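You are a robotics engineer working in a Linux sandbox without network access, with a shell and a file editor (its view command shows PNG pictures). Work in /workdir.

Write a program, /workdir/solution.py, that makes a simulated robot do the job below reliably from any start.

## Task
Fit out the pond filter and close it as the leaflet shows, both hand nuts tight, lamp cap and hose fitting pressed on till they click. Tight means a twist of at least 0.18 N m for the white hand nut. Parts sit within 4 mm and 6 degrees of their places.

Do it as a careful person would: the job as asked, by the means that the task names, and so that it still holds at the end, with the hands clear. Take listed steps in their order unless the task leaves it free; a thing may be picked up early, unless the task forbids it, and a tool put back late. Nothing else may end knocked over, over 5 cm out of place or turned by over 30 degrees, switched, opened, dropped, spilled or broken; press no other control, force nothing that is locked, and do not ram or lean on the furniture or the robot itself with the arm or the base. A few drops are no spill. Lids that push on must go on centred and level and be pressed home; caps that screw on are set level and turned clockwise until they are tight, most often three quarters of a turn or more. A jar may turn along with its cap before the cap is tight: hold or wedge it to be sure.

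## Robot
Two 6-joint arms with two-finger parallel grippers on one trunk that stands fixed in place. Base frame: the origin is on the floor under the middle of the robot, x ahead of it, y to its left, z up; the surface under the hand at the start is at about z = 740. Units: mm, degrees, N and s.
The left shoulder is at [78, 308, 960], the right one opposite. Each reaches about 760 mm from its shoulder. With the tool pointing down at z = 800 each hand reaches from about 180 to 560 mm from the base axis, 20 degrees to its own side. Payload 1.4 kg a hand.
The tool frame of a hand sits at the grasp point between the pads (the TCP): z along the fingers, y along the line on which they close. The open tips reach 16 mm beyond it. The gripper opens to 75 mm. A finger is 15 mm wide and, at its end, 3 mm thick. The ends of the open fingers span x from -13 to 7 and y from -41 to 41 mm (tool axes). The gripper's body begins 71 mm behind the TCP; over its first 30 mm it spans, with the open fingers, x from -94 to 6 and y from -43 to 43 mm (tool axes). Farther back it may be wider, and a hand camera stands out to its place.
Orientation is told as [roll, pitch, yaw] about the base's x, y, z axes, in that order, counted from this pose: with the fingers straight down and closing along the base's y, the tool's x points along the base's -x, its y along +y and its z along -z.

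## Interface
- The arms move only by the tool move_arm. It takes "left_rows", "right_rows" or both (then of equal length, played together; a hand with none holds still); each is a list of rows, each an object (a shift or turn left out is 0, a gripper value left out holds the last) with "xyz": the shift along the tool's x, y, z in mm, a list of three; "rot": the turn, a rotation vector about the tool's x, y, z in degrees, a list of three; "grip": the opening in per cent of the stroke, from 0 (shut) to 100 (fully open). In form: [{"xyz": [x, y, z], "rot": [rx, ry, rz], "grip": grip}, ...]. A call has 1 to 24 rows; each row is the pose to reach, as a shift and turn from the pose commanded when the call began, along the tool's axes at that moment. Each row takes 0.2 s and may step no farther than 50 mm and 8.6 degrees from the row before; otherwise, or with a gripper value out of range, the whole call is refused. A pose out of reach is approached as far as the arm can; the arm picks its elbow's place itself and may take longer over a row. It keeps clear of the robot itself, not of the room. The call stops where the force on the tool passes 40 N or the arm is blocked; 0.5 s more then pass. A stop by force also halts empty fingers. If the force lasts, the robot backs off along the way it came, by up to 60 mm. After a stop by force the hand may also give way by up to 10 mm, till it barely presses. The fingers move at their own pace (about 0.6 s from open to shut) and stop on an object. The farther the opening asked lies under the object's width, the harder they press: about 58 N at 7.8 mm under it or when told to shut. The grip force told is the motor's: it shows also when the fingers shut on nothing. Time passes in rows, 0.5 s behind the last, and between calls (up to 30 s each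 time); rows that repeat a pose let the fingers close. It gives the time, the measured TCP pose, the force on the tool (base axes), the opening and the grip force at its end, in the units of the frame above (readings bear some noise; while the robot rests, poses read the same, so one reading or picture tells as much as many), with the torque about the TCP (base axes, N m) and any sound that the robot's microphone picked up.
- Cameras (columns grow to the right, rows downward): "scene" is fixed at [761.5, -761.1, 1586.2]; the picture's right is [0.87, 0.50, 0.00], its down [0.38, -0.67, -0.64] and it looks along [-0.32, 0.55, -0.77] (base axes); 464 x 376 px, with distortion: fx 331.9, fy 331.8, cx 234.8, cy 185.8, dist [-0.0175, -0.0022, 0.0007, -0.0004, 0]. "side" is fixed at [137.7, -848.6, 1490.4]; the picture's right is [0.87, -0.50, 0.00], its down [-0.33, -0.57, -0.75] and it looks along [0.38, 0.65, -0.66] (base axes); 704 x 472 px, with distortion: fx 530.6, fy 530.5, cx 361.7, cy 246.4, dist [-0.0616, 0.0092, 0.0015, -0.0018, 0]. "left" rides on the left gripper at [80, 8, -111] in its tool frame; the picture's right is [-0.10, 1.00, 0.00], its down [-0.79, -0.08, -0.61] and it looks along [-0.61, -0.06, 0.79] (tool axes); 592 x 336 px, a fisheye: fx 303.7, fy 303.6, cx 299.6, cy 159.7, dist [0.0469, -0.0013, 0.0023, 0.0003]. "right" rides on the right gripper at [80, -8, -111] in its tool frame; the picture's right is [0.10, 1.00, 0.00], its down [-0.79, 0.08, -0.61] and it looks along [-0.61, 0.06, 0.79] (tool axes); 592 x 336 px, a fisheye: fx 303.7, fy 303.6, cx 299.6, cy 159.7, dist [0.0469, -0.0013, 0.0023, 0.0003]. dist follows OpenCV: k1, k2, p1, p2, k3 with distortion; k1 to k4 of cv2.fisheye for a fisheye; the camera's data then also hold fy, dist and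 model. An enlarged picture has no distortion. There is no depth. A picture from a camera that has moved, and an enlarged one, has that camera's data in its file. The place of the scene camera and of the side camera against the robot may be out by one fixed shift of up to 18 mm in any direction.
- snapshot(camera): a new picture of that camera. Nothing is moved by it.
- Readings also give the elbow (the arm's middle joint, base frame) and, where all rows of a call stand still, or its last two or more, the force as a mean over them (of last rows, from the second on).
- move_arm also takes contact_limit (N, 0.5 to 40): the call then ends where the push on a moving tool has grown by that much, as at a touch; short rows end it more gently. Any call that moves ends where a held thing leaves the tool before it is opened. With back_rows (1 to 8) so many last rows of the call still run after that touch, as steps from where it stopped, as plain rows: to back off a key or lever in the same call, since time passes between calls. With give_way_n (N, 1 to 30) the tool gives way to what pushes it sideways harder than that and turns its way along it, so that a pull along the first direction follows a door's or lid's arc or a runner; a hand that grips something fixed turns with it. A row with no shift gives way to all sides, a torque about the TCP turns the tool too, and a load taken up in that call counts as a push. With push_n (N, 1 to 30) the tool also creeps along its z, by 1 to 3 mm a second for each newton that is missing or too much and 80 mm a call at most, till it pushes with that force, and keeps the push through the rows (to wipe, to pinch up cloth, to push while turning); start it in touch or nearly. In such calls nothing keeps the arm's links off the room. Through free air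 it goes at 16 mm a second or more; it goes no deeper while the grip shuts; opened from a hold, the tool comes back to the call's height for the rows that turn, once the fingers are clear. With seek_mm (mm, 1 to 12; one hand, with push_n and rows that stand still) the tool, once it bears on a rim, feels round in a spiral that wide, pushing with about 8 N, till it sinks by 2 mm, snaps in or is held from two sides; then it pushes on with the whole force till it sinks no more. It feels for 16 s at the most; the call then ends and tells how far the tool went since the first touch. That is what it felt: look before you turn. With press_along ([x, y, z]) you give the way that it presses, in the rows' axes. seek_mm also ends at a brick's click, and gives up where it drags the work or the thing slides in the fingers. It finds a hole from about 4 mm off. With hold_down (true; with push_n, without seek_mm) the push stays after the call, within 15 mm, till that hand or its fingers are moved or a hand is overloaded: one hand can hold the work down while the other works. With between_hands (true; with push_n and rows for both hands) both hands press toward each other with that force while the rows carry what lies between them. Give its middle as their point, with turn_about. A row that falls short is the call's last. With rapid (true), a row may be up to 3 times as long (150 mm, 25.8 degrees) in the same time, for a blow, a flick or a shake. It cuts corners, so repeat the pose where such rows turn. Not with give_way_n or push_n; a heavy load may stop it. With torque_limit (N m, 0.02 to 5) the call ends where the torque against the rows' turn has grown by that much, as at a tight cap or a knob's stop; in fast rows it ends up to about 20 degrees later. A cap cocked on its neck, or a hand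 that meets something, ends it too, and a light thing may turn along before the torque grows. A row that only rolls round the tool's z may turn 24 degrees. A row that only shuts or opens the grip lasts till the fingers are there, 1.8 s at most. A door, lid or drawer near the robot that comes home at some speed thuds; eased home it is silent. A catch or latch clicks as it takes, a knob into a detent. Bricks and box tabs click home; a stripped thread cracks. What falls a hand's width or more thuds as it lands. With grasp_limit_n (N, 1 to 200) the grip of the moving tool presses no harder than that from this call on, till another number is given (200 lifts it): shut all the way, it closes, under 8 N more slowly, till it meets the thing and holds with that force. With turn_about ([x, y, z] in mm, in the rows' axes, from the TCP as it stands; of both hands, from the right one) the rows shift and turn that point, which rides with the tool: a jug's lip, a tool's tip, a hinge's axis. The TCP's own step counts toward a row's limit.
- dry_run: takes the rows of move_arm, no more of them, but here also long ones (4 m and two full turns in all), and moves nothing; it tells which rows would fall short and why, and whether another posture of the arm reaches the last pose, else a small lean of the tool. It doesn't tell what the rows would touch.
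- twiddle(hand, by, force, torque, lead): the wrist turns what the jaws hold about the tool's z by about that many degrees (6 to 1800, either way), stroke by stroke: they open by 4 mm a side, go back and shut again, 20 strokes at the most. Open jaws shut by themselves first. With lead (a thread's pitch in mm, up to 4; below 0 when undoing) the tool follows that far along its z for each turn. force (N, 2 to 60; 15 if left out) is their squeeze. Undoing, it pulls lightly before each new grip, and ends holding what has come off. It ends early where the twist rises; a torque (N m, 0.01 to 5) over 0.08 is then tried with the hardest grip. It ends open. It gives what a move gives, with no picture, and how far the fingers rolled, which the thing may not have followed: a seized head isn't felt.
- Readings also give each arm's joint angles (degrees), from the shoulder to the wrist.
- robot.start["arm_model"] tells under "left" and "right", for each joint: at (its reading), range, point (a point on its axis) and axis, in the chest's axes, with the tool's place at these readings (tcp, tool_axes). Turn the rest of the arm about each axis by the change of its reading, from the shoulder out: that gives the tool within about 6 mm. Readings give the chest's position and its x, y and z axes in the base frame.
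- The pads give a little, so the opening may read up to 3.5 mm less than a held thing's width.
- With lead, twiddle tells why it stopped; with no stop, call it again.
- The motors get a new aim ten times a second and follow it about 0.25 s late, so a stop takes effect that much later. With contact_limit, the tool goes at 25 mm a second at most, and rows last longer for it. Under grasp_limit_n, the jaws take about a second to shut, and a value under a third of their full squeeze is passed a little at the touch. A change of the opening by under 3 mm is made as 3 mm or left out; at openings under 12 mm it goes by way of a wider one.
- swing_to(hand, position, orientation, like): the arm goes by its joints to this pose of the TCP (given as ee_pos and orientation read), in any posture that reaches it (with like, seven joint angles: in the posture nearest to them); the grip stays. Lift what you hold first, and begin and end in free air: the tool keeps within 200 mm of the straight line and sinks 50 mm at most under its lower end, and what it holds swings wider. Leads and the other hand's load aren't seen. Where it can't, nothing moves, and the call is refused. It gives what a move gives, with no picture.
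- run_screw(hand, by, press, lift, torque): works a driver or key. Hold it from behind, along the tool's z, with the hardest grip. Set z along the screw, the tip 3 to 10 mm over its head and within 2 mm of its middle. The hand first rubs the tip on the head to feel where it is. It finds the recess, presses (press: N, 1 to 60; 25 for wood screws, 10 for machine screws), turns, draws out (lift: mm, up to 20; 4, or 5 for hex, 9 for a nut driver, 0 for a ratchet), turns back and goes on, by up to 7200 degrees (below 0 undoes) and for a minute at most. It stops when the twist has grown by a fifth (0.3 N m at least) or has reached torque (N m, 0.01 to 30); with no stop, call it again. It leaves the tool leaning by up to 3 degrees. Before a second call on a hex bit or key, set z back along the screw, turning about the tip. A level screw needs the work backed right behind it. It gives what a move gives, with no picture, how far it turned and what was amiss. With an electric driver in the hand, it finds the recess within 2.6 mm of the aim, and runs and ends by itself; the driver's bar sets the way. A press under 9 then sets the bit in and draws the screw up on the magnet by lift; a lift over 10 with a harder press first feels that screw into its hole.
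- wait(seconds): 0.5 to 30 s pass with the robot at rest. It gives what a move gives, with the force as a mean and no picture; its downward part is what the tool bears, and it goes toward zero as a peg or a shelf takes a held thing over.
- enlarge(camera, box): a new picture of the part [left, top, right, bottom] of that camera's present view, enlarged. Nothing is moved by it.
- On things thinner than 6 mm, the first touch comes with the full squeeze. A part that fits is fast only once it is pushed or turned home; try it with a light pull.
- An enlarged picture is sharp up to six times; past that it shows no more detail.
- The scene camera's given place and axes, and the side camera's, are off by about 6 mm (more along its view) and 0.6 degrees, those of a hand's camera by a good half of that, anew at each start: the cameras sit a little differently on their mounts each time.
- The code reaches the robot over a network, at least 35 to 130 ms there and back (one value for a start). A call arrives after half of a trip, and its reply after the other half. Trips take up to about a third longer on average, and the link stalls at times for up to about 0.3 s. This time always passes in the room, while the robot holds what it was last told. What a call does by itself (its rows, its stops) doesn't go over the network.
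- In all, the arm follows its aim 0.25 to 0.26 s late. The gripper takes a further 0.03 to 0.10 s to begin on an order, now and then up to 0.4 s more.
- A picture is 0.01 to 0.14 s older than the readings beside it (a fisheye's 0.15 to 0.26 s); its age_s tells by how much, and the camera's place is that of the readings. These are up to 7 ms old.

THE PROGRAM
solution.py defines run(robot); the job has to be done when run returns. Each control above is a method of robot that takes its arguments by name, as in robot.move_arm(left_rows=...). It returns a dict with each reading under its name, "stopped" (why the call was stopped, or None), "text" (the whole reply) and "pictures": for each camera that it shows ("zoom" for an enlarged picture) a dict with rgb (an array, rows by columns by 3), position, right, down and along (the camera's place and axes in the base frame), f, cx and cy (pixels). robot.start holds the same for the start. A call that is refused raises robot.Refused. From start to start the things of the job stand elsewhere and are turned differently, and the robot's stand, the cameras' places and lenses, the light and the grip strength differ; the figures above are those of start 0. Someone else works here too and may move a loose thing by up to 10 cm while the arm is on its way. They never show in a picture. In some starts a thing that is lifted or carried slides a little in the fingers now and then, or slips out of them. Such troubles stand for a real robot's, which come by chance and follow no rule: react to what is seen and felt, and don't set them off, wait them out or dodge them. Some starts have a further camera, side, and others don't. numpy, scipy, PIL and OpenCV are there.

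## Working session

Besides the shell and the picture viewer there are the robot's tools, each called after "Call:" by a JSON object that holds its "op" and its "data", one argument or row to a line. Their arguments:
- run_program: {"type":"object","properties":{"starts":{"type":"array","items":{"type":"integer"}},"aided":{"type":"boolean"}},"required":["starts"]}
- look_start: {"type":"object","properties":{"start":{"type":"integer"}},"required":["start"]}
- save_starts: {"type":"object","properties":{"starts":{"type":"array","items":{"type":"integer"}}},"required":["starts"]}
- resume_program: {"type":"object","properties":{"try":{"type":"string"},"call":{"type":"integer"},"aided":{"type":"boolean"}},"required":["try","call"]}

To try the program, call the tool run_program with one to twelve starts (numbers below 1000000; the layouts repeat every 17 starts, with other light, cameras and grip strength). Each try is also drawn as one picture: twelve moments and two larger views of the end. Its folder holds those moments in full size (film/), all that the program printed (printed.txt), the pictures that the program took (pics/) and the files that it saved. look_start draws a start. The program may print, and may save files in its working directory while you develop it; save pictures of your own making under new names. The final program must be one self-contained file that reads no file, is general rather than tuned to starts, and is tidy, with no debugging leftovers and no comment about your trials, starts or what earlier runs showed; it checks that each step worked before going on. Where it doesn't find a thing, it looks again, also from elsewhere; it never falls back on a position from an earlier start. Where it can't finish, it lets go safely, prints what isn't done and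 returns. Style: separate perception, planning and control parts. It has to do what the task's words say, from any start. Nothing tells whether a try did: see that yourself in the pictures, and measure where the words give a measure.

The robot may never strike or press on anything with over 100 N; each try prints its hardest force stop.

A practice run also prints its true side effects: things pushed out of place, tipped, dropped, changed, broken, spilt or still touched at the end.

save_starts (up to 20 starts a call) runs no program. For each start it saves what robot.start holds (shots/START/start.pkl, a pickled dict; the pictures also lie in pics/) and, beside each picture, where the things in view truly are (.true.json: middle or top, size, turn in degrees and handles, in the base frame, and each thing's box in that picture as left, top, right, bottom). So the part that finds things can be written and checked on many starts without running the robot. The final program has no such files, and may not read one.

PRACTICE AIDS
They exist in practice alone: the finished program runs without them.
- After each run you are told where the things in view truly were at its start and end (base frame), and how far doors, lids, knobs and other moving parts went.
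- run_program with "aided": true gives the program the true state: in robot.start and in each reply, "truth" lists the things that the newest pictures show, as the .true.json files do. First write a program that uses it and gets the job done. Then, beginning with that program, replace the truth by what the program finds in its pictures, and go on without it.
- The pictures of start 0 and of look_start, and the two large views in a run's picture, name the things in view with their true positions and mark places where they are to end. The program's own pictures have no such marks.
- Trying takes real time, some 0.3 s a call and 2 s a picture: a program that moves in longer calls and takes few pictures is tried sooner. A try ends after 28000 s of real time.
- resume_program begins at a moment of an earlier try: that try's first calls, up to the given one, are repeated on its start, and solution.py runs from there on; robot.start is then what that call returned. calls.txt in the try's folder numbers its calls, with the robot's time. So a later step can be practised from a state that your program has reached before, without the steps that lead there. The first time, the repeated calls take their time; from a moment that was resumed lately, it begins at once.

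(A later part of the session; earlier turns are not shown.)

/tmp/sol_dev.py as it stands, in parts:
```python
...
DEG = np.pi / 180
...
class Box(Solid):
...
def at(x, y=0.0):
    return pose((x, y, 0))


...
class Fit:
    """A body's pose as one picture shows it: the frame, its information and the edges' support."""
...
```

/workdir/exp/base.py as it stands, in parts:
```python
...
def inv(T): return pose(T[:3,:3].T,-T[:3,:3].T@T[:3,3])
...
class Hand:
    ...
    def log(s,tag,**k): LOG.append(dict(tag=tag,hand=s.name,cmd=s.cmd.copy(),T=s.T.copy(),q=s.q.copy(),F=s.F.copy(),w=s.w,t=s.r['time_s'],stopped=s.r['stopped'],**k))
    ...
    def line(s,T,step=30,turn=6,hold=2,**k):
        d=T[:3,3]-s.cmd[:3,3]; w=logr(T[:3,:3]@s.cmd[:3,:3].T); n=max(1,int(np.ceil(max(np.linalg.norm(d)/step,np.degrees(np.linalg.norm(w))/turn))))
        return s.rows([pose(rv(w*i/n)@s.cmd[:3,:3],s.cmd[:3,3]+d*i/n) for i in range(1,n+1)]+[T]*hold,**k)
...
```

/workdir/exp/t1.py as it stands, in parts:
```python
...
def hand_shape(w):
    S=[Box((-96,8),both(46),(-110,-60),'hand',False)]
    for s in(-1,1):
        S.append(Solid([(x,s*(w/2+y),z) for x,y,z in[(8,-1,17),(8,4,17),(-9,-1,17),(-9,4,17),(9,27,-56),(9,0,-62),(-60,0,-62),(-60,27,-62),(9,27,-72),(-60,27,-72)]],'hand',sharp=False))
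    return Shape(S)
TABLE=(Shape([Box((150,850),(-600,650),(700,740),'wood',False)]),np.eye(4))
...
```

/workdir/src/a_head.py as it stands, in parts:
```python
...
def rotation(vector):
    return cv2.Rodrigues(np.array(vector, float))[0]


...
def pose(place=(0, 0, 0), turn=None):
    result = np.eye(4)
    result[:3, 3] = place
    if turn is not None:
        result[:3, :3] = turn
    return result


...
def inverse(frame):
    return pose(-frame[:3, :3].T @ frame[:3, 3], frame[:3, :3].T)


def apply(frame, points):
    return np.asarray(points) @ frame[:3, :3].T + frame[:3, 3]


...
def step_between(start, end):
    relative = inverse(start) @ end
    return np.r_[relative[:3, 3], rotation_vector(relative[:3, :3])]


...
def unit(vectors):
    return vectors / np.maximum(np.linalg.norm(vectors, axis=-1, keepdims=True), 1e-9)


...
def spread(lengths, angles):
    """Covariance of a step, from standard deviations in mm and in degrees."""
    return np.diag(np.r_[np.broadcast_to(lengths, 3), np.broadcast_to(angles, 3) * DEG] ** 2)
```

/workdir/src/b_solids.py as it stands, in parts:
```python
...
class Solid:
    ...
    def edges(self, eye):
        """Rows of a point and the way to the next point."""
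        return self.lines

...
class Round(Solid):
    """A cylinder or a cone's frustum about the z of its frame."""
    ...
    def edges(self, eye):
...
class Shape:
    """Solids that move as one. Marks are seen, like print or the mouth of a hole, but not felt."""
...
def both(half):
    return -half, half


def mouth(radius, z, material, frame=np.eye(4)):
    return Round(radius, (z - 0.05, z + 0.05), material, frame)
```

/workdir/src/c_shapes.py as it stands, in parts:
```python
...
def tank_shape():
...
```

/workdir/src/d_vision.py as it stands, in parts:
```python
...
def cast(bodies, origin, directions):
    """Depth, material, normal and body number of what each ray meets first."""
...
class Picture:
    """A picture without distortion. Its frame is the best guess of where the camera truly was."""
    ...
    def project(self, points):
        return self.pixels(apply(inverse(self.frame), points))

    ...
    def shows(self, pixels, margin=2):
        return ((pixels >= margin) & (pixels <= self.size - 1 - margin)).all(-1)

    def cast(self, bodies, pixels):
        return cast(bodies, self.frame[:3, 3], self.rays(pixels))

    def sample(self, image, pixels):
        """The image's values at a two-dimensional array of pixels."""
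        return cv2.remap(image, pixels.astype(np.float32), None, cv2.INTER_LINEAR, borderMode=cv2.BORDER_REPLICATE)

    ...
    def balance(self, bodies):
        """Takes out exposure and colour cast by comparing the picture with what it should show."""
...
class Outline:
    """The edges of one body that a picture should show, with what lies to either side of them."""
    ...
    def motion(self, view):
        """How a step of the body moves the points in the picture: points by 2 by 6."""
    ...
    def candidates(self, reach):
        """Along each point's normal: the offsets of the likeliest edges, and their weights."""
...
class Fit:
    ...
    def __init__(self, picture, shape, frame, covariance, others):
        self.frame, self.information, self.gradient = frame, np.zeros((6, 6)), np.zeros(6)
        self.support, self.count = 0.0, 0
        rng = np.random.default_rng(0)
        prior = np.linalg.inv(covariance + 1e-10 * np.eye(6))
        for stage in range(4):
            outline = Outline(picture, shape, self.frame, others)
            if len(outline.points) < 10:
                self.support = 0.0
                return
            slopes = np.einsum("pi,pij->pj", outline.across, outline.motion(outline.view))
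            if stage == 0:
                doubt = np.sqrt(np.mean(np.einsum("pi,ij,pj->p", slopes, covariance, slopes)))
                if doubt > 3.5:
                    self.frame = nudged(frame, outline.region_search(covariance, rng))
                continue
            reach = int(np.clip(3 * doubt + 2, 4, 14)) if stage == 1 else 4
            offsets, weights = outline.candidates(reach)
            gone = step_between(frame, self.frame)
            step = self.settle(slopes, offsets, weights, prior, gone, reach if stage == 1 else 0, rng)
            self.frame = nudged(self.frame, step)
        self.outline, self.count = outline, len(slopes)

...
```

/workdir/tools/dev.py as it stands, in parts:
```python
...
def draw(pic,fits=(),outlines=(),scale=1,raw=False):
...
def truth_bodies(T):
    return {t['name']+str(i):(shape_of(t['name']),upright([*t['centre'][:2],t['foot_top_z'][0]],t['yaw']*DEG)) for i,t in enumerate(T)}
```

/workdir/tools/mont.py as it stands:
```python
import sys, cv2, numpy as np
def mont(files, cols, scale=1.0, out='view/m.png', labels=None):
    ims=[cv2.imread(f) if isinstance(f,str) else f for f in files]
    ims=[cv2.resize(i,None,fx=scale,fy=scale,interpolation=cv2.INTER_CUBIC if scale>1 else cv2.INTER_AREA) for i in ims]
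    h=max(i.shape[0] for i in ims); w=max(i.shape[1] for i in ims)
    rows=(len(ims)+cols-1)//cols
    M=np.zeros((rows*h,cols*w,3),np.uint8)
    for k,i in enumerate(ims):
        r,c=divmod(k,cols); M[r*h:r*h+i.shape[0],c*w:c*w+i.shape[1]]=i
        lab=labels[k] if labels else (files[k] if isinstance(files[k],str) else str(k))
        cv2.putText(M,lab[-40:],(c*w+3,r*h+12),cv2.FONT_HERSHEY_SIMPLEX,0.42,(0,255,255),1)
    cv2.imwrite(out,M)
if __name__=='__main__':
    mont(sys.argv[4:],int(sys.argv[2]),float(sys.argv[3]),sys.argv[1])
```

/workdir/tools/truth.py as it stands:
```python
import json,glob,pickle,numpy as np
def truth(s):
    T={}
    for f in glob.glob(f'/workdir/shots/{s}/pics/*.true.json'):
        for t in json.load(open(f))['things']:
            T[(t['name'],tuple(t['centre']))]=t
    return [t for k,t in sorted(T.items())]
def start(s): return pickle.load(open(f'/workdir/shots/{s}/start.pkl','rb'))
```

View /workdir/view/m3.png

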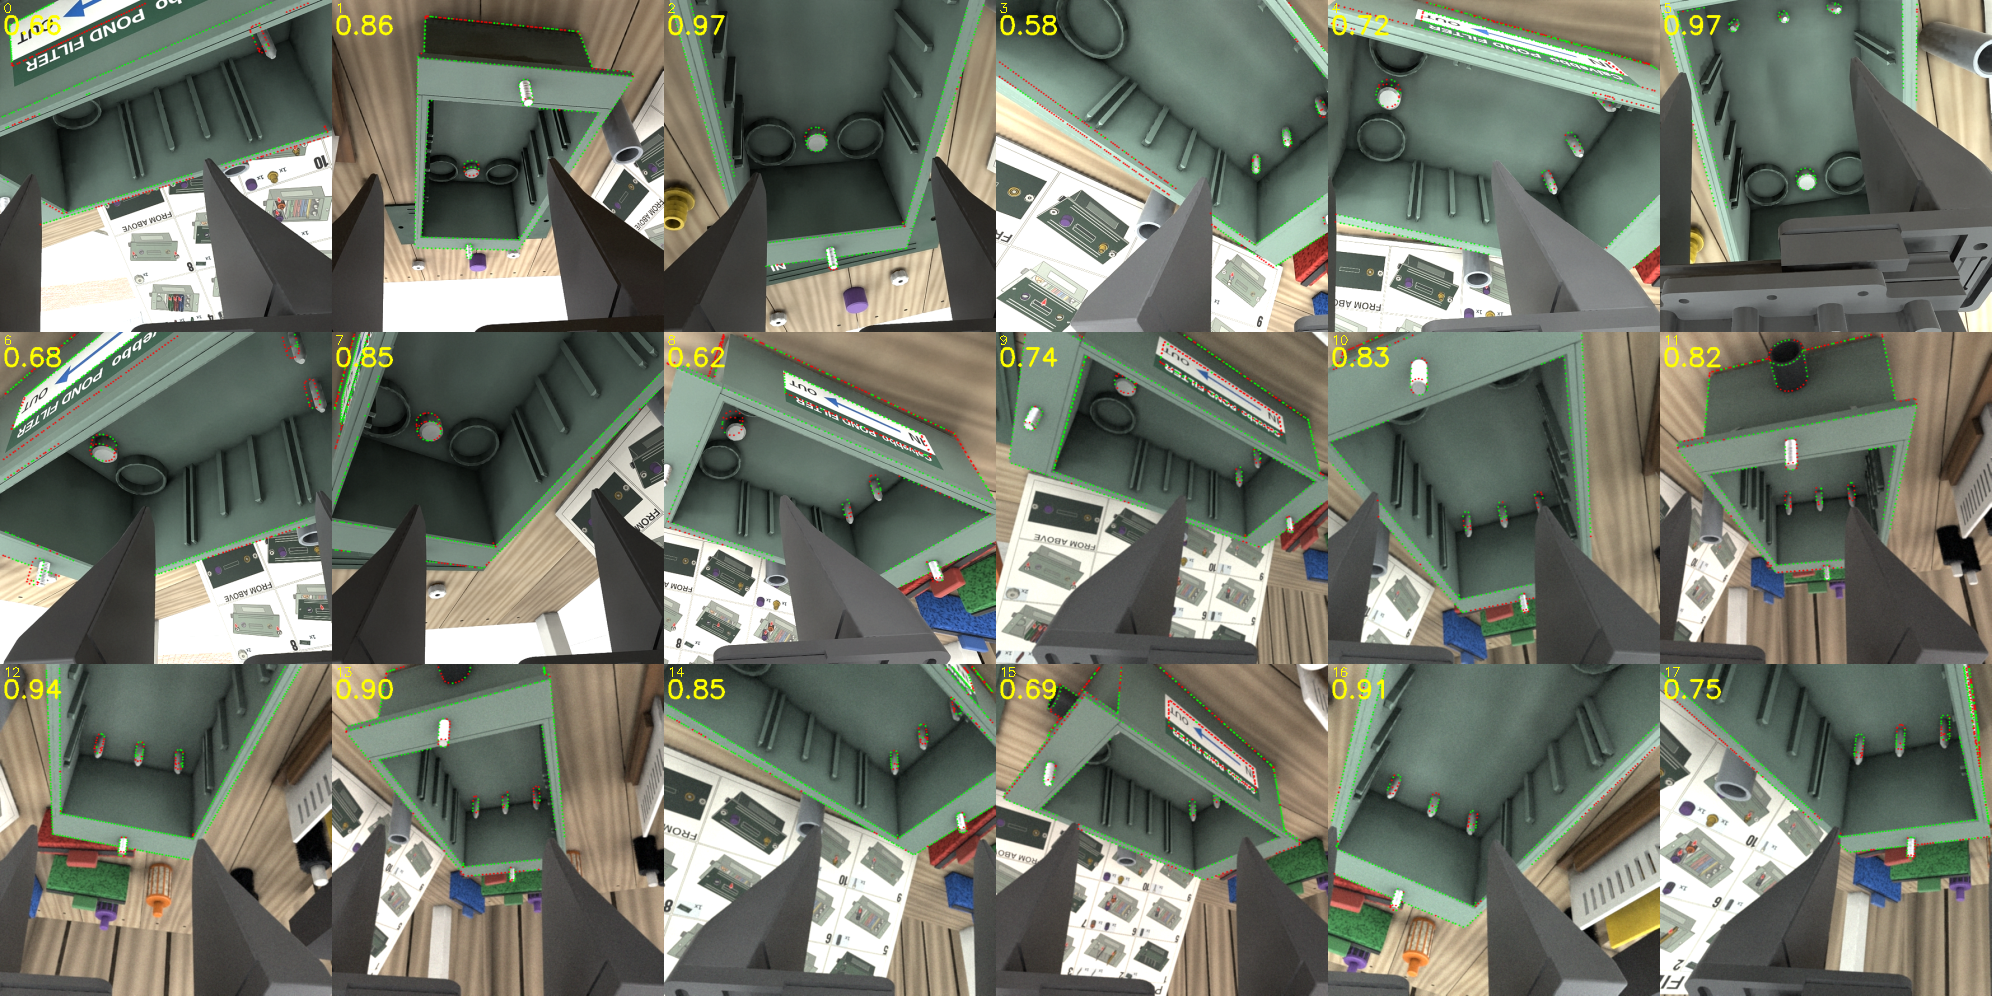

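```bash
cd /workdir; cat > tools/geo.py <<'EOF'
from dev import *
def georefine(make,P,views,free,rounds=3,reach=(8,5,4),cov=spread(1.5,0.4),prior=3.0):
    """views: list of dict(pic,frame,others); frames are refitted."""
    P=dict(P)
    for rd in range(rounds):
        S=make(P); Ss=[make({**P,k:P[k]+1e-4}) for k in free]; data=[]
        for v in views:
            c=v.get('cov',cov)
            f=Fit(v['pic'],S,v['frame'],c,v['others']); v['support']=f.support; v['fit']=f
            if f.support<0.35: continue
            v['frame']=f.frame
            o=Outline(v['pic'],S,f.frame,v['others'],spacing=3); eye=inverse(o.view)[:3,3]; E=S.edges(eye)[:,:3]
            from scipy.spatial import cKDTree
            idx=cKDTree(E).query(o.points)[1]; M=o.motion(o.view); sl=np.einsum('pi,pij->pj',o.across,M)
            G=[]
            for s in Ss:
                E2=s.edges(eye)[:,:3]
                G.append(((E2[idx]-E[idx])*sl[:,:3]).sum(1)/1e-4 if E2.shape==E.shape else 0*idx)
            data.append((sl,np.array(G).T,*o.candidates(reach[min(rd,len(reach)-1)]),np.linalg.inv(c+1e-10*np.eye(6))))
        g=np.zeros(len(free)); xs=[np.zeros(6) for d in data]; r=reach[min(rd,len(reach)-1)]
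        for w in (r/2,r/2,r/3,r/3,r/4,1.2,1,.8,.8,.8):
            H=np.eye(len(free))/prior**2; b=-g/prior**2; keep=[]
            for (sl,G,off,wt,pr),x in zip(data,xs):
                m=off-(sl@x+G@g)[:,None]; sh=wt*np.exp(-.5*(m/w)**2); t=sh.sum(1); pull=(sh*m).sum(1)/(t+1e-9); W=t/(t+.08)/w**2*0.2
                A=np.linalg.inv(sl.T@(W[:,None]*sl)+pr); Bm=sl.T@(W[:,None]*G); bx=sl.T@(W*pull)-pr@x
                H+=G.T@(W[:,None]*G)-Bm.T@A@Bm; b+=G.T@(W*pull)-Bm.T@A@bx; keep.append((A,Bm,bx))
            d=np.linalg.solve(H,b); g+=d
            for x,(A,Bm,bx) in zip(xs,keep): x+=A@(bx-Bm@d)
        for k,d in zip(free,g): P[k]+=d
        sd=np.sqrt(np.diag(np.linalg.inv(H)))
        if rd==rounds-1: print(len(data),'views, support %.2f'%np.mean([v['support'] for v in views]),' '.join('%s=%.2f(%.2f)'%(k,P[k],s) for k,s in zip(free,sd)))
    return P
def aspic(p): return dict(rgb=np.clip(p.rgb,0,255).astype(np.uint8),position=p.frame[:3,3],right=p.frame[:3,0],down=p.frame[:3,1],along=p.frame[:3,2],f=p.focal,cx=p.middle[0],cy=p.middle[1])
EOF
cat > exp/t2.py <<'EOF'
import sys; sys.path[:0]=['/workdir/tools','/workdir/exp']
from geo import *
from t1 import *
from rect import rect
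C=pickle.load(open('view/cams.pkl','rb')); V=[]
for s in (3,8):
    L=pickle.load(open(f'runs/006_start{s}/log.pkl','rb')); B=truth_bodies(truth(s)); tk=[k for k in B if 'tank' in k][0]
    for i,l in enumerate([l for l in L if l['tag']=='zoom']):
        if C[s,i][1]<0.72: continue
        p=Picture(l['pic']); p.frame=C[s,i][0]
        others=[TABLE]+[b for k,b in B.items() if k!=tk]+[(hand_shape(l['w']),p.frame@inverse(p.told)@l['T'])]
        p.balance(others+[B[tk]]); p.raw=None
        V.append(dict(pic=p,frame=B[tk][1],others=others,key=(s,i)))
    del L
def make(P):
    g=types.SimpleNamespace(**P)
    solids=[Box(both(g.ox),both(g.oy),(g.z0,g.floor),'tank'),Round(g.sr,(g.ox,g.sl),'black',pose((0,0,g.sz),rotation(Y*90*DEG))),
       Round(g.spr,(g.floor,g.sp1),'grey',at(g.spx)),Round((g.spr,g.spr2),(g.sp1,g.sp2),'grey',at(g.spx))]
    marks=[Box((g.l0,g.l1),(-g.oy-.1,-g.oy),(g.l2,g.l3),'label')]
    for side in(-1,1):
        solids+=[Box(both(g.ox),(g.iy*side,g.oy*side),(g.z0,g.under),'tank'),Box((g.ix*side,g.ox*side),both(g.oy),(g.z0,g.under),'tank'),
          Box(both(g.ix),(g.iy*side,g.ry*side),(g.under,108),'tank'),Box((g.ix*side,g.rx*side),both(g.ry),(g.under2,108),'tank'),
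          Round(g.str,(108,g.stz),'steel',at(g.stx*side))]
        marks+=[Box((x+gap-g.rw,x+gap+g.rw),(g.rd*side,g.iy*side),(g.floor,g.rz),'tank',sharp=False) for x in(g.d0,g.d1) for gap in both(g.gap)]
    for y in(-g.py,0,g.py): solids+=[Round(g.pr,(g.floor,g.p1),'grey',at(g.px,y)),Round((g.pr,g.pr2),(g.p1,g.p2),'grey',at(g.px,y))]
    return Shape(solids,marks)
P=dict(ox=125,oy=75,z0=0,floor=4,sr=13,sl=150,sz=30,spr=10.5,sp1=12,spr2=8.5,sp2=16,spx=85,l0=-68,l1=68,l2=35,l3=70,iy=70,ix=120,under=103,under2=103,ry=79,rx=156,str=4,stz=128,stx=142,rw=1.5,rd=65,rz=88,d0=-64,d1=42,gap=4,py=46,pr=4,p1=28,p2=34,pr2=2,px=-96)
P={k:v+0.013 for k,v in P.items()}
free=[k for k in P if k not in('rx','rw','rd','rz','d0','d1','gap')]
P=georefine(make,P,V[::2],free,rounds=4,reach=(12,10,6,4))
P=georefine(make,P,V,free,rounds=1,reach=(4,))
pickle.dump([(v['key'],aspic(v['pic']),v['frame'],v['support']) for v in V],open('view/tankviews.pkl','wb'))
print(np.array([v['support'] for v in V]))
mont([draw(v['pic'],[v['fit']]) for v in V[1::13]],4,0.8,'view/m.png')
EOF
time python3 exp/t2.py
```

```text
54 views, support 0.89 ox=125.19(0.06) oy=75.23(0.04) z0=5.11(0.06) floor=5.15(0.10) sr=13.39(0.13) sl=152.24(0.22) sz=30.78(0.36) spr=10.37(0.04) sp1=20.89(0.11) spr2=10.40(0.06) sp2=20.87(0.13) spx=83.99(0.08) l0=-75.44(0.43) l1=65.22(0.31) l2=32.07(0.19) l3=63.16(0.16) iy=69.95(0.03) ix=120.01(3.00) under=107.88(0.02) under2=102.28(0.11) ry=79.43(0.03) str=3.82(0.03) stz=128.21(0.09) stx=142.15(0.05) py=45.00(0.05) pr=4.17(0.03) p1=29.58(0.27) p2=40.14(0.12) pr2=2.10(0.06) px=-95.19(0.06)
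108 views, support 0.89 ox=125.19(0.03) oy=75.21(0.02) z0=4.91(0.04) floor=4.94(0.07) sr=13.40(0.08) sl=151.24(0.12) sz=30.93(0.18) spr=10.41(0.02) sp1=20.81(0.07) spr2=10.44(0.04) sp2=20.80(0.09) spx=84.07(0.04) l0=-75.10(0.22) l1=65.40(0.22) l2=31.89(0.16) l3=63.14(0.10) iy=69.96(0.02) ix=120.01(3.00) under=107.86(0.01) under2=102.25(0.07) ry=79.47(0.02) str=3.86(0.02) stz=128.09(0.06) stx=142.22(0.04) py=45.03(0.04) pr=4.19(0.02) p1=29.68(0.19) p2=40.11(0.10) pr2=2.07(0.04) px=-95.23(0.04)
[0.92 0.74 0.93 0.83 0.9  0.91 0.91 0.92 0.85 0.94 0.92 0.9  0.94 0.94 0.93 0.86 0.97 0.92 0.9  0.91 0.89 0.9  0.94 0.78 0.89 0.94 0.86 0.92 0.94 0.9  0.93 0.94 0.96
 0.92 0.96 0.95 0.95 0.8  0.96 0.87 0.91 0.88 0.93 0.94 0.93 0.84 0.95 0.93 0.84 0.93 0.86 0.89 0.9  0.91 0.81 0.84 0.92 0.91 0.91 0.84 0.89 0.85 0.89 0.82 0.85 0.86
 0.88 0.86 0.8  0.84 0.83 0.85 0.91 0.91 0.81 0.85 0.81 0.92 0.88 0.95 0.89 0.9  0.91 0.93 0.93 0.88 0.92 0.93 0.89 0.96 0.77 0.92 0.89 0.89 0.92 0.9  0.93 0.89 0.75
 0.85 0.95 0.86 0.88 0.79 0.89 0.75 0.93 0.9 ]
real	1m4.966s
user	1m4.683s
sys	0m0.624s
```

View /workdir/view/m.png

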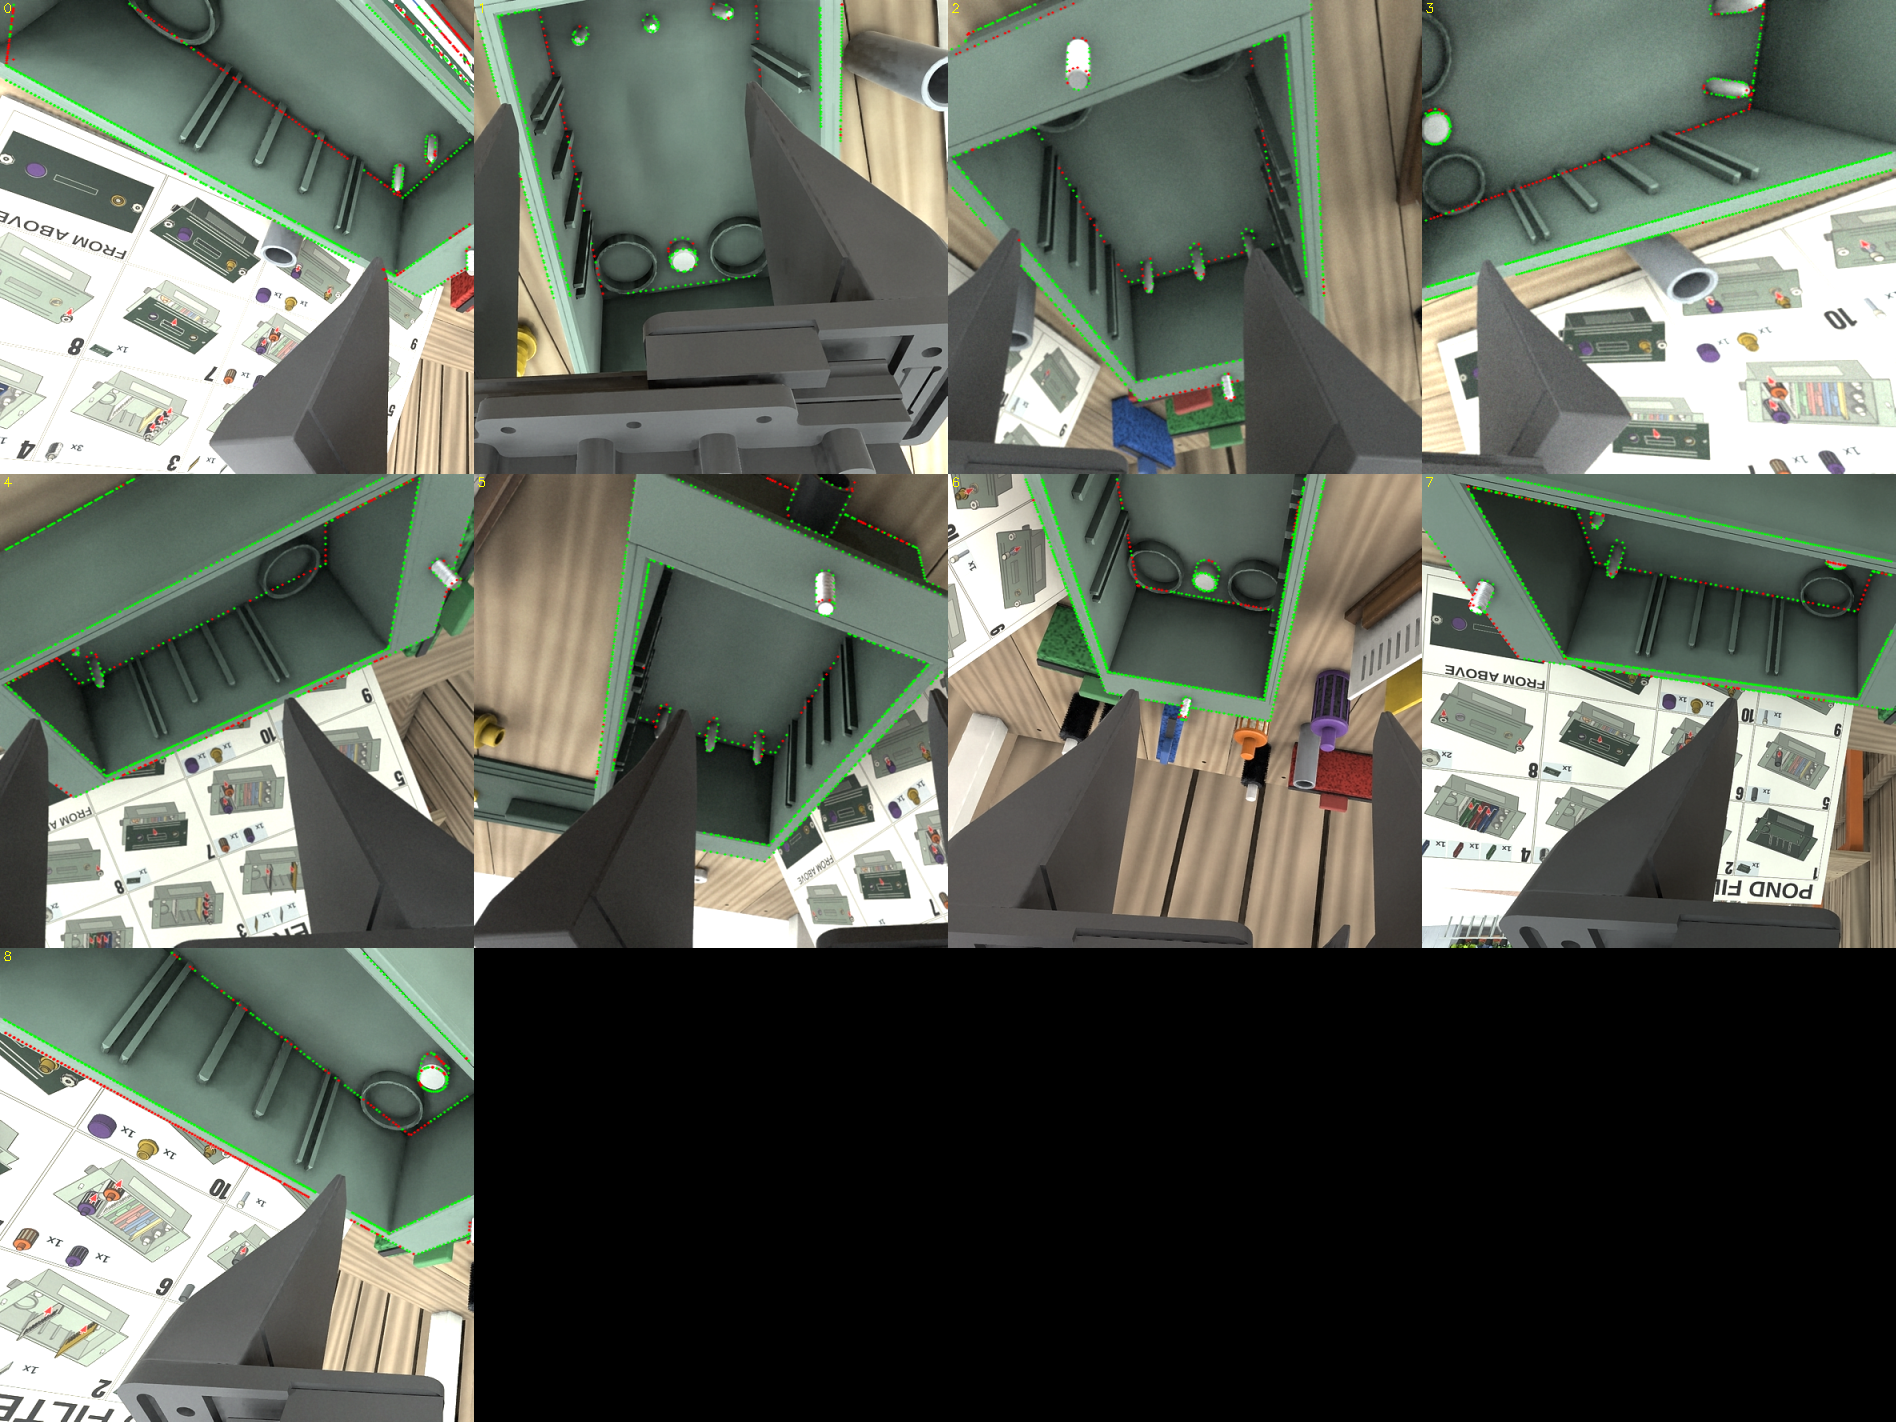

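```bash
cd /workdir; cat > tools/avg.py <<'EOF'
from dev import *
def average(V,shape,o,u,v,ur,vr,s=3,tol=6,grid=10,mincos=0.35,gain=1.0):
    U,W=np.meshgrid(np.arange(ur[0],ur[1],1/s),np.arange(vr[1],vr[0],-1/s))
    P=np.array(o,float)+U[...,None]*np.array(u)+W[...,None]*np.array(v); n=np.cross(u,v)
    acc=np.zeros(U.shape+(3,)); wt=np.zeros(U.shape)+1e-9; k=4*s
    for p,F,others in V:
        Pw=apply(F,P); x=p.project(Pw); Ps=Pw[::k,::k].reshape(-1,3); d=Ps-p.frame[:3,3]; dist=np.linalg.norm(d,axis=1)
        c=-(unit(d)@F[:3,:3])@n
        vis=(cast([(shape,F)]+others,p.frame[:3,3],unit(d))[0]>dist-tol/np.maximum(c,.2))&(c>mincos)&(unit(d)@p.frame[:3,2]>0.3)
        w=cv2.erode((vis*c**2*(p.focal/dist)**2).reshape(Pw[::k,::k].shape[:2]),np.ones((2,2)))
        w=cv2.resize(w,U.shape[::-1])*p.shows(x)
        if w.max()>0: acc+=p.sample(p.rgb,x)*w[...,None]; wt+=w
    out=np.clip(gain*acc/wt[...,None],0,255).astype(np.uint8)[:,:,::-1].copy(); g=out.copy()
    for a in range(int(np.ceil(ur[0]/grid))*grid,int(ur[1]),grid):
        x=int(round((a-ur[0])*s)); cv2.line(g,(x,0),(x,9999),(0,0,255) if a%50==0 else (255,255,0),1)
        if a%(2*grid)==0: cv2.putText(out,str(a),(x-8,out.shape[0]-4),0,0.35,(0,255,255),1);cv2.putText(g,str(a),(x-8,out.shape[0]-4),0,0.35,(0,255,255),1)
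    for a in range(int(np.ceil(vr[0]/grid))*grid,int(vr[1]),grid):
        y=int(round((vr[1]-a)*s)); cv2.line(g,(0,y),(9999,y),(0,0,255) if a%50==0 else (255,255,0),1)
        if a%(2*grid)==0: cv2.putText(out,str(a),(0,y+4),0,0.35,(0,255,255),1);cv2.putText(g,str(a),(0,y+4),0,0.35,(0,255,255),1)
    return cv2.addWeighted(out,0.8,g,0.2,0)
EOF
cat > exp/t3.py <<'EOF'
import sys; sys.path[:0]=['/workdir/tools','/workdir/exp']
from avg import *
from t1 import hand_shape
D=pickle.load(open('view/tankviews.pkl','rb')); S=tank_shape(); H=hand_shape(75)
cams={'left':pose([80,8,-111],np.array([[-.1,1,0],[-.79,-.08,-.61],[-.61,-.06,.79]]).T),'right':pose([80,-8,-111],np.array([[.1,1,0],[-.79,.08,-.61],[-.61,.06,.79]]).T)}
V=[]
for key,d,F,sup in D:
    if sup>0.84:
        p=Picture(d); V.append((p,F,[(H,p.frame@np.linalg.inv(cams['left' if key[1]<36 else 'right']))]))
V3=V[:len([1 for k,_,_,s in D if k[0]==3 and s>.84])]
A=average(V,S,[0,-75,0],X,Z,(-165,165),(-10,130))
B=average(V3,S,[0,65,0],X,Z,(-165,165),(-10,130),gain=1.6)
C=average(V,S,[0,0,18],X,Y,(-165,165),(-80,80),gain=1.6,tol=30)
E=average(V,S,[0,0,108],X,Y,(-165,165),(-85,85),tol=30)
mont([A,B,C,E],2,1,'view/m.png')
EOF
python3 exp/t3.py
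```

```text
(no output)
```

View /workdir/view/m.png

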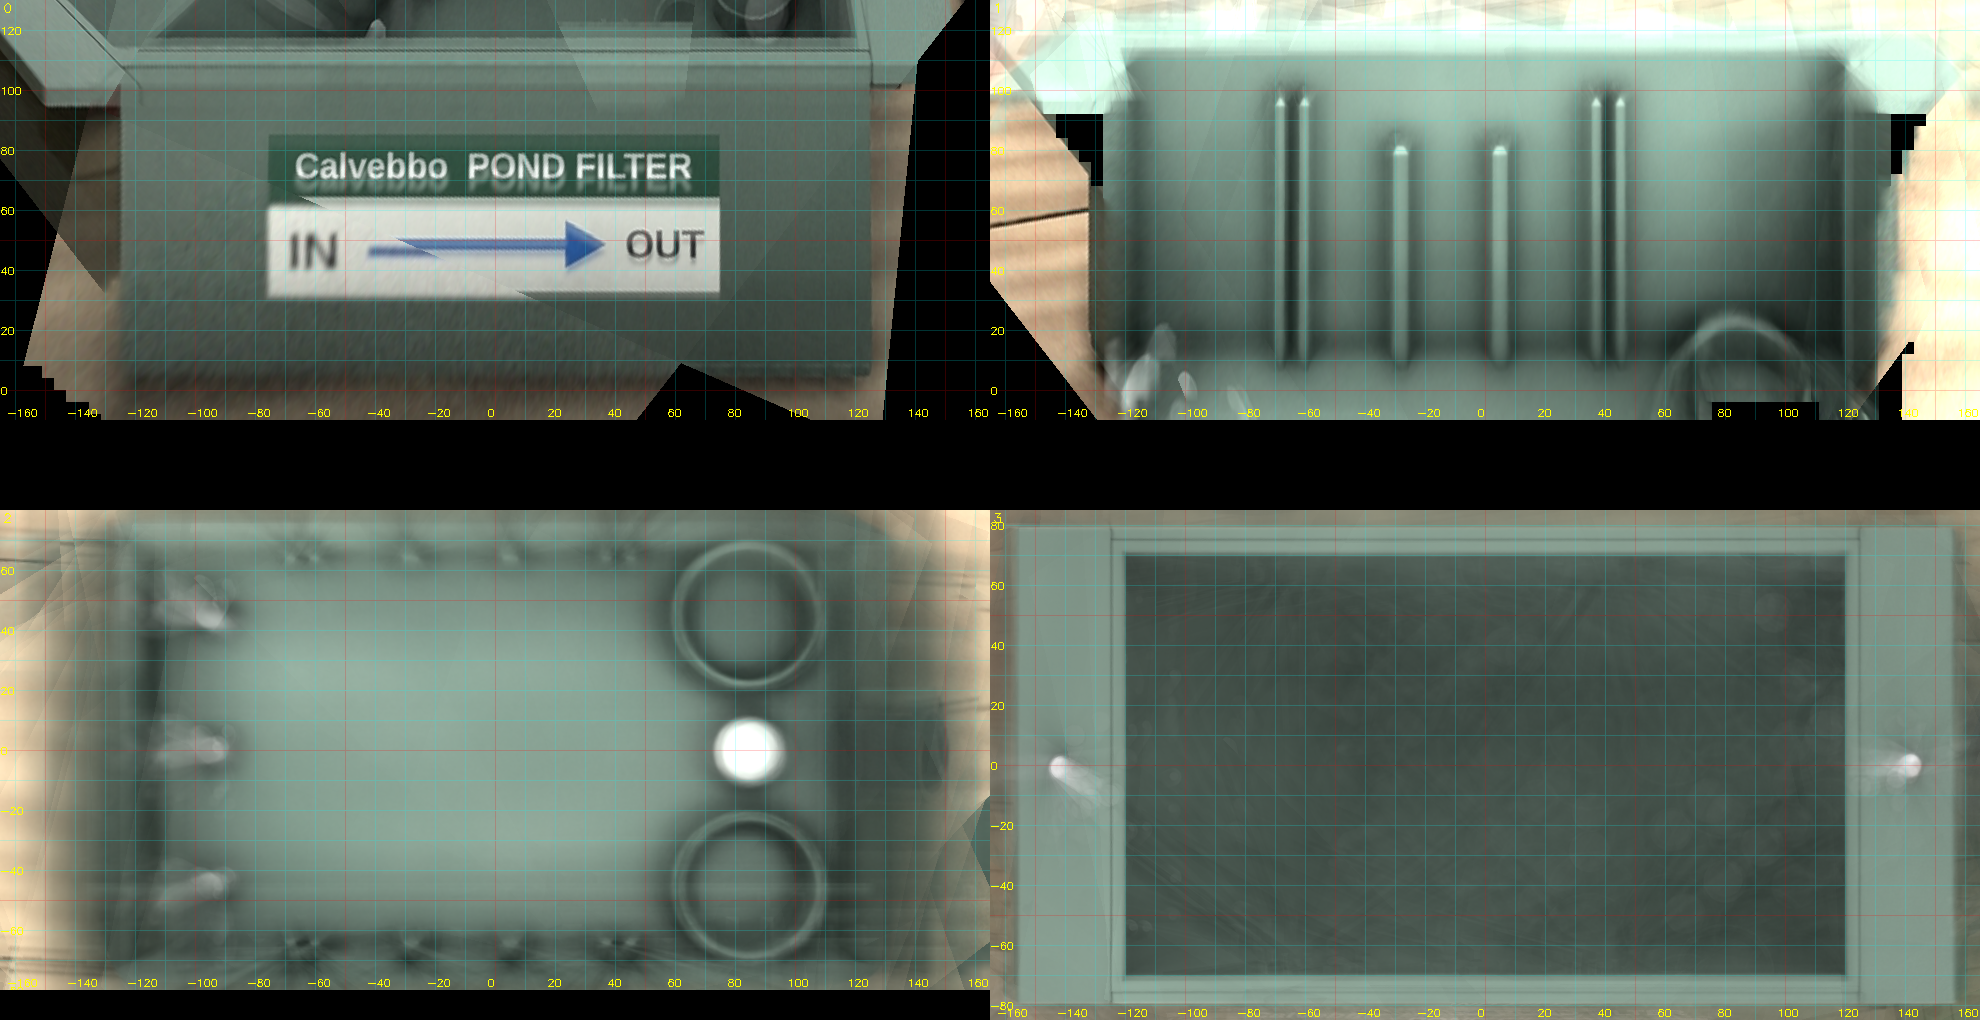

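```bash
cd /workdir; python3 - <<'EOF'
s=open('exp/t2.py').read()
a=s.index('def make(P)')
s=s[:a]+'''
def make(P):
    g=types.SimpleNamespace(**P)
    solids=[Box(both(g.ox),both(g.oy),(g.z0,g.floor),'tank'),Round(g.sr,(g.ox,g.sl),'black',pose((0,0,g.sz),rotation(Y*90*DEG))),
       Round(g.spr,(g.floor,g.sp1),'grey',at(g.spx)),Round((g.spr,g.spr2),(g.sp1,g.sp2),'grey',at(g.spx))]
    marks=[Box((g.l0,g.l1),(-g.oy-.1,-g.oy),(g.l2,g.l3),'label')]
    for side in(-1,1):
        solids+=[Box(both(g.ox),(g.iy*side,g.oy*side),(g.z0,g.under),'tank'),Box((g.ix*side,g.ox*side),both(g.oy),(g.z0,g.under),'tank'),
          Box(both(g.ix),(g.iy*side,g.ry*side),(g.under,108),'tank'),Box((g.ix*side,g.rx*side),both(g.ry),(g.under,108),'tank'),
          Round(g.str,(108,g.stz),'steel',at(g.stx*side))]
        marks+=[Box((x+gap-g.rw,x+gap+g.rw),(g.rd*side,g.iy*side),(g.floor,g.rz),'tank') for x in(g.d0,g.d1) for gap in both(g.gap)]
        marks+=[Box((x-g.qw,x+g.qw),(g.qd*side,g.iy*side),(g.floor,g.qz),'tank') for x in(g.q0,g.q1)]
        marks+=[Round(g.ro,(g.floor,g.rh),'tank',at(g.rox,g.roy*side)),mouth(g.ri,g.rh,'black',at(g.rox,g.roy*side))]
    for y in(-g.py,0,g.py): solids+=[Round(g.pr,(g.floor,g.p1),'grey',at(g.px,y)),Round((g.pr,g.pr2),(g.p1,g.p2),'grey',at(g.px,y))]
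    return Shape(solids,marks)
P=dict(ox=125,oy=75,z0=4.5,floor=10,sr=13.4,sl=151,sz=31,spr=10.5,sp1=18,spr2=9,sp2=22,spx=84,l0=-75,l1=75,l2=32,l3=63,iy=70,ix=120,under=102.5,ry=79,rx=156,str=3.9,stz=128,stx=142,rw=1.5,rd=65,rz=96,d0=-64,d1=41,gap=4,py=45,pr=4.1,p1=33,p2=40,pr2=2,px=-95,q0=-28,q1=5,qw=2.4,qd=65,qz=80,ro=25,ri=22.5,rh=20,rox=84,roy=45)
rng=np.random.default_rng(0)
P={k:v+rng.uniform(0.001,0.02) for k,v in P.items()}
free=[k for k in P if k not in('stx',)]
P=georefine(make,P,V,free,rounds=2,reach=(4,4))
pickle.dump([(v['key'],aspic(v['pic']),v['frame'],v['support']) for v in V],open('view/tankviews.pkl','wb'))
'''
open('exp/t2b.py','w').write(s)
EOF
time python3 exp/t2b.py
cat > exp/t4.py <<'EOF'
import sys; sys.path[:0]=['/workdir/tools','/workdir/exp']
from dev import *
import base
from scipy.optimize import least_squares
D={k:(Picture(d).frame,F,s) for k,d,F,s in pickle.load(open('view/tankviews.pkl','rb'))}
R=[]
for s in(3,8):
    L=pickle.load(open(f'runs/006_start{s}/log.pkl','rb')); st=L[0]['start']; mv=None; i=0
    for l in L:
        if 'qc' in l: mv=l
        if l['tag']=='zoom':
            if (s,i) in D and D[s,i][2]>0.7:
                R.append(dict(s=s,hand=l['hand'],T=mv['T'],q=mv['q'],qc=mv['qc'],qc0=mv['qc0'],told=Picture(l['pic']).told,rel=inverse(D[s,i][1])@D[s,i][0],model=st['arm_model'][l['hand']],tank=[t for t in st['truth'] if 'tank' in t['name']][0],F=mv['F']))
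            i+=1
pickle.dump(R,open('view/calib.pkl','wb'))
for r in R[:6]: print(step_between(inverse(R[0]['T'])@R[0]['told'],inverse(r['T'])@r['told'])/[1,1,1,DEG,DEG,DEG])
print(inverse(R[0]['T'])@R[0]['told'])
EOF
python3 exp/t4.py
```

```text
108 views, support 0.90 ox=125.05(0.05) oy=75.13(0.03) z0=4.90(0.09) floor=8.92(0.07) sr=13.39(0.10) sl=151.02(0.15) sz=30.84(0.22) spr=10.42(0.04) sp1=20.76(0.13) spr2=8.47(0.05) sp2=23.15(0.11) spx=83.93(0.06) l0=-75.73(0.26) l1=74.83(0.19) l2=31.95(0.19) l3=62.90(0.12) iy=69.89(0.02) ix=119.76(0.04) under=102.41(0.08) ry=79.32(0.03) rx=156.02(0.05) str=3.85(0.03) stz=127.92(0.08) rw=1.60(0.01) rd=64.03(0.02) rz=95.87(0.04) d0=-64.04(0.03) d1=40.96(0.03) gap=3.99(0.01) py=45.01(0.04) pr=4.15(0.03) p1=33.72(0.18) p2=40.04(0.12) pr2=1.92(0.06) px=-95.09(0.05) q0=-28.03(0.04) q1=4.97(0.04) qw=2.57(0.02) qd=64.06(0.03) qz=79.74(0.06) ro=24.09(0.03) ri=21.50(0.02) rh=19.68(0.06) rox=83.99(0.04) roy=44.95(0.03)
[0. 0. 0. 0. 0. 0.]
[ 0.42  0.21  0.83  0.03 -0.1  -0.  ]
[ 0.25  0.09  0.9   0.06 -0.03  0.  ]
[0.11 0.37 0.7  0.03 0.03 0.02]
[ 0.86 -0.34  0.38  0.03 -0.01  0.03]
[ 0.26  0.36  0.67  0.04 -0.06  0.04]
[[  -0.1    -0.79   -0.61   81.05]
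 [   1.     -0.08   -0.06    7.13]
 [   0.     -0.61    0.79 -111.21]
 [   0.      0.      0.      1.  ]]
real	0m45.128s
user	0m45.443s
sys	0m0.460s
```

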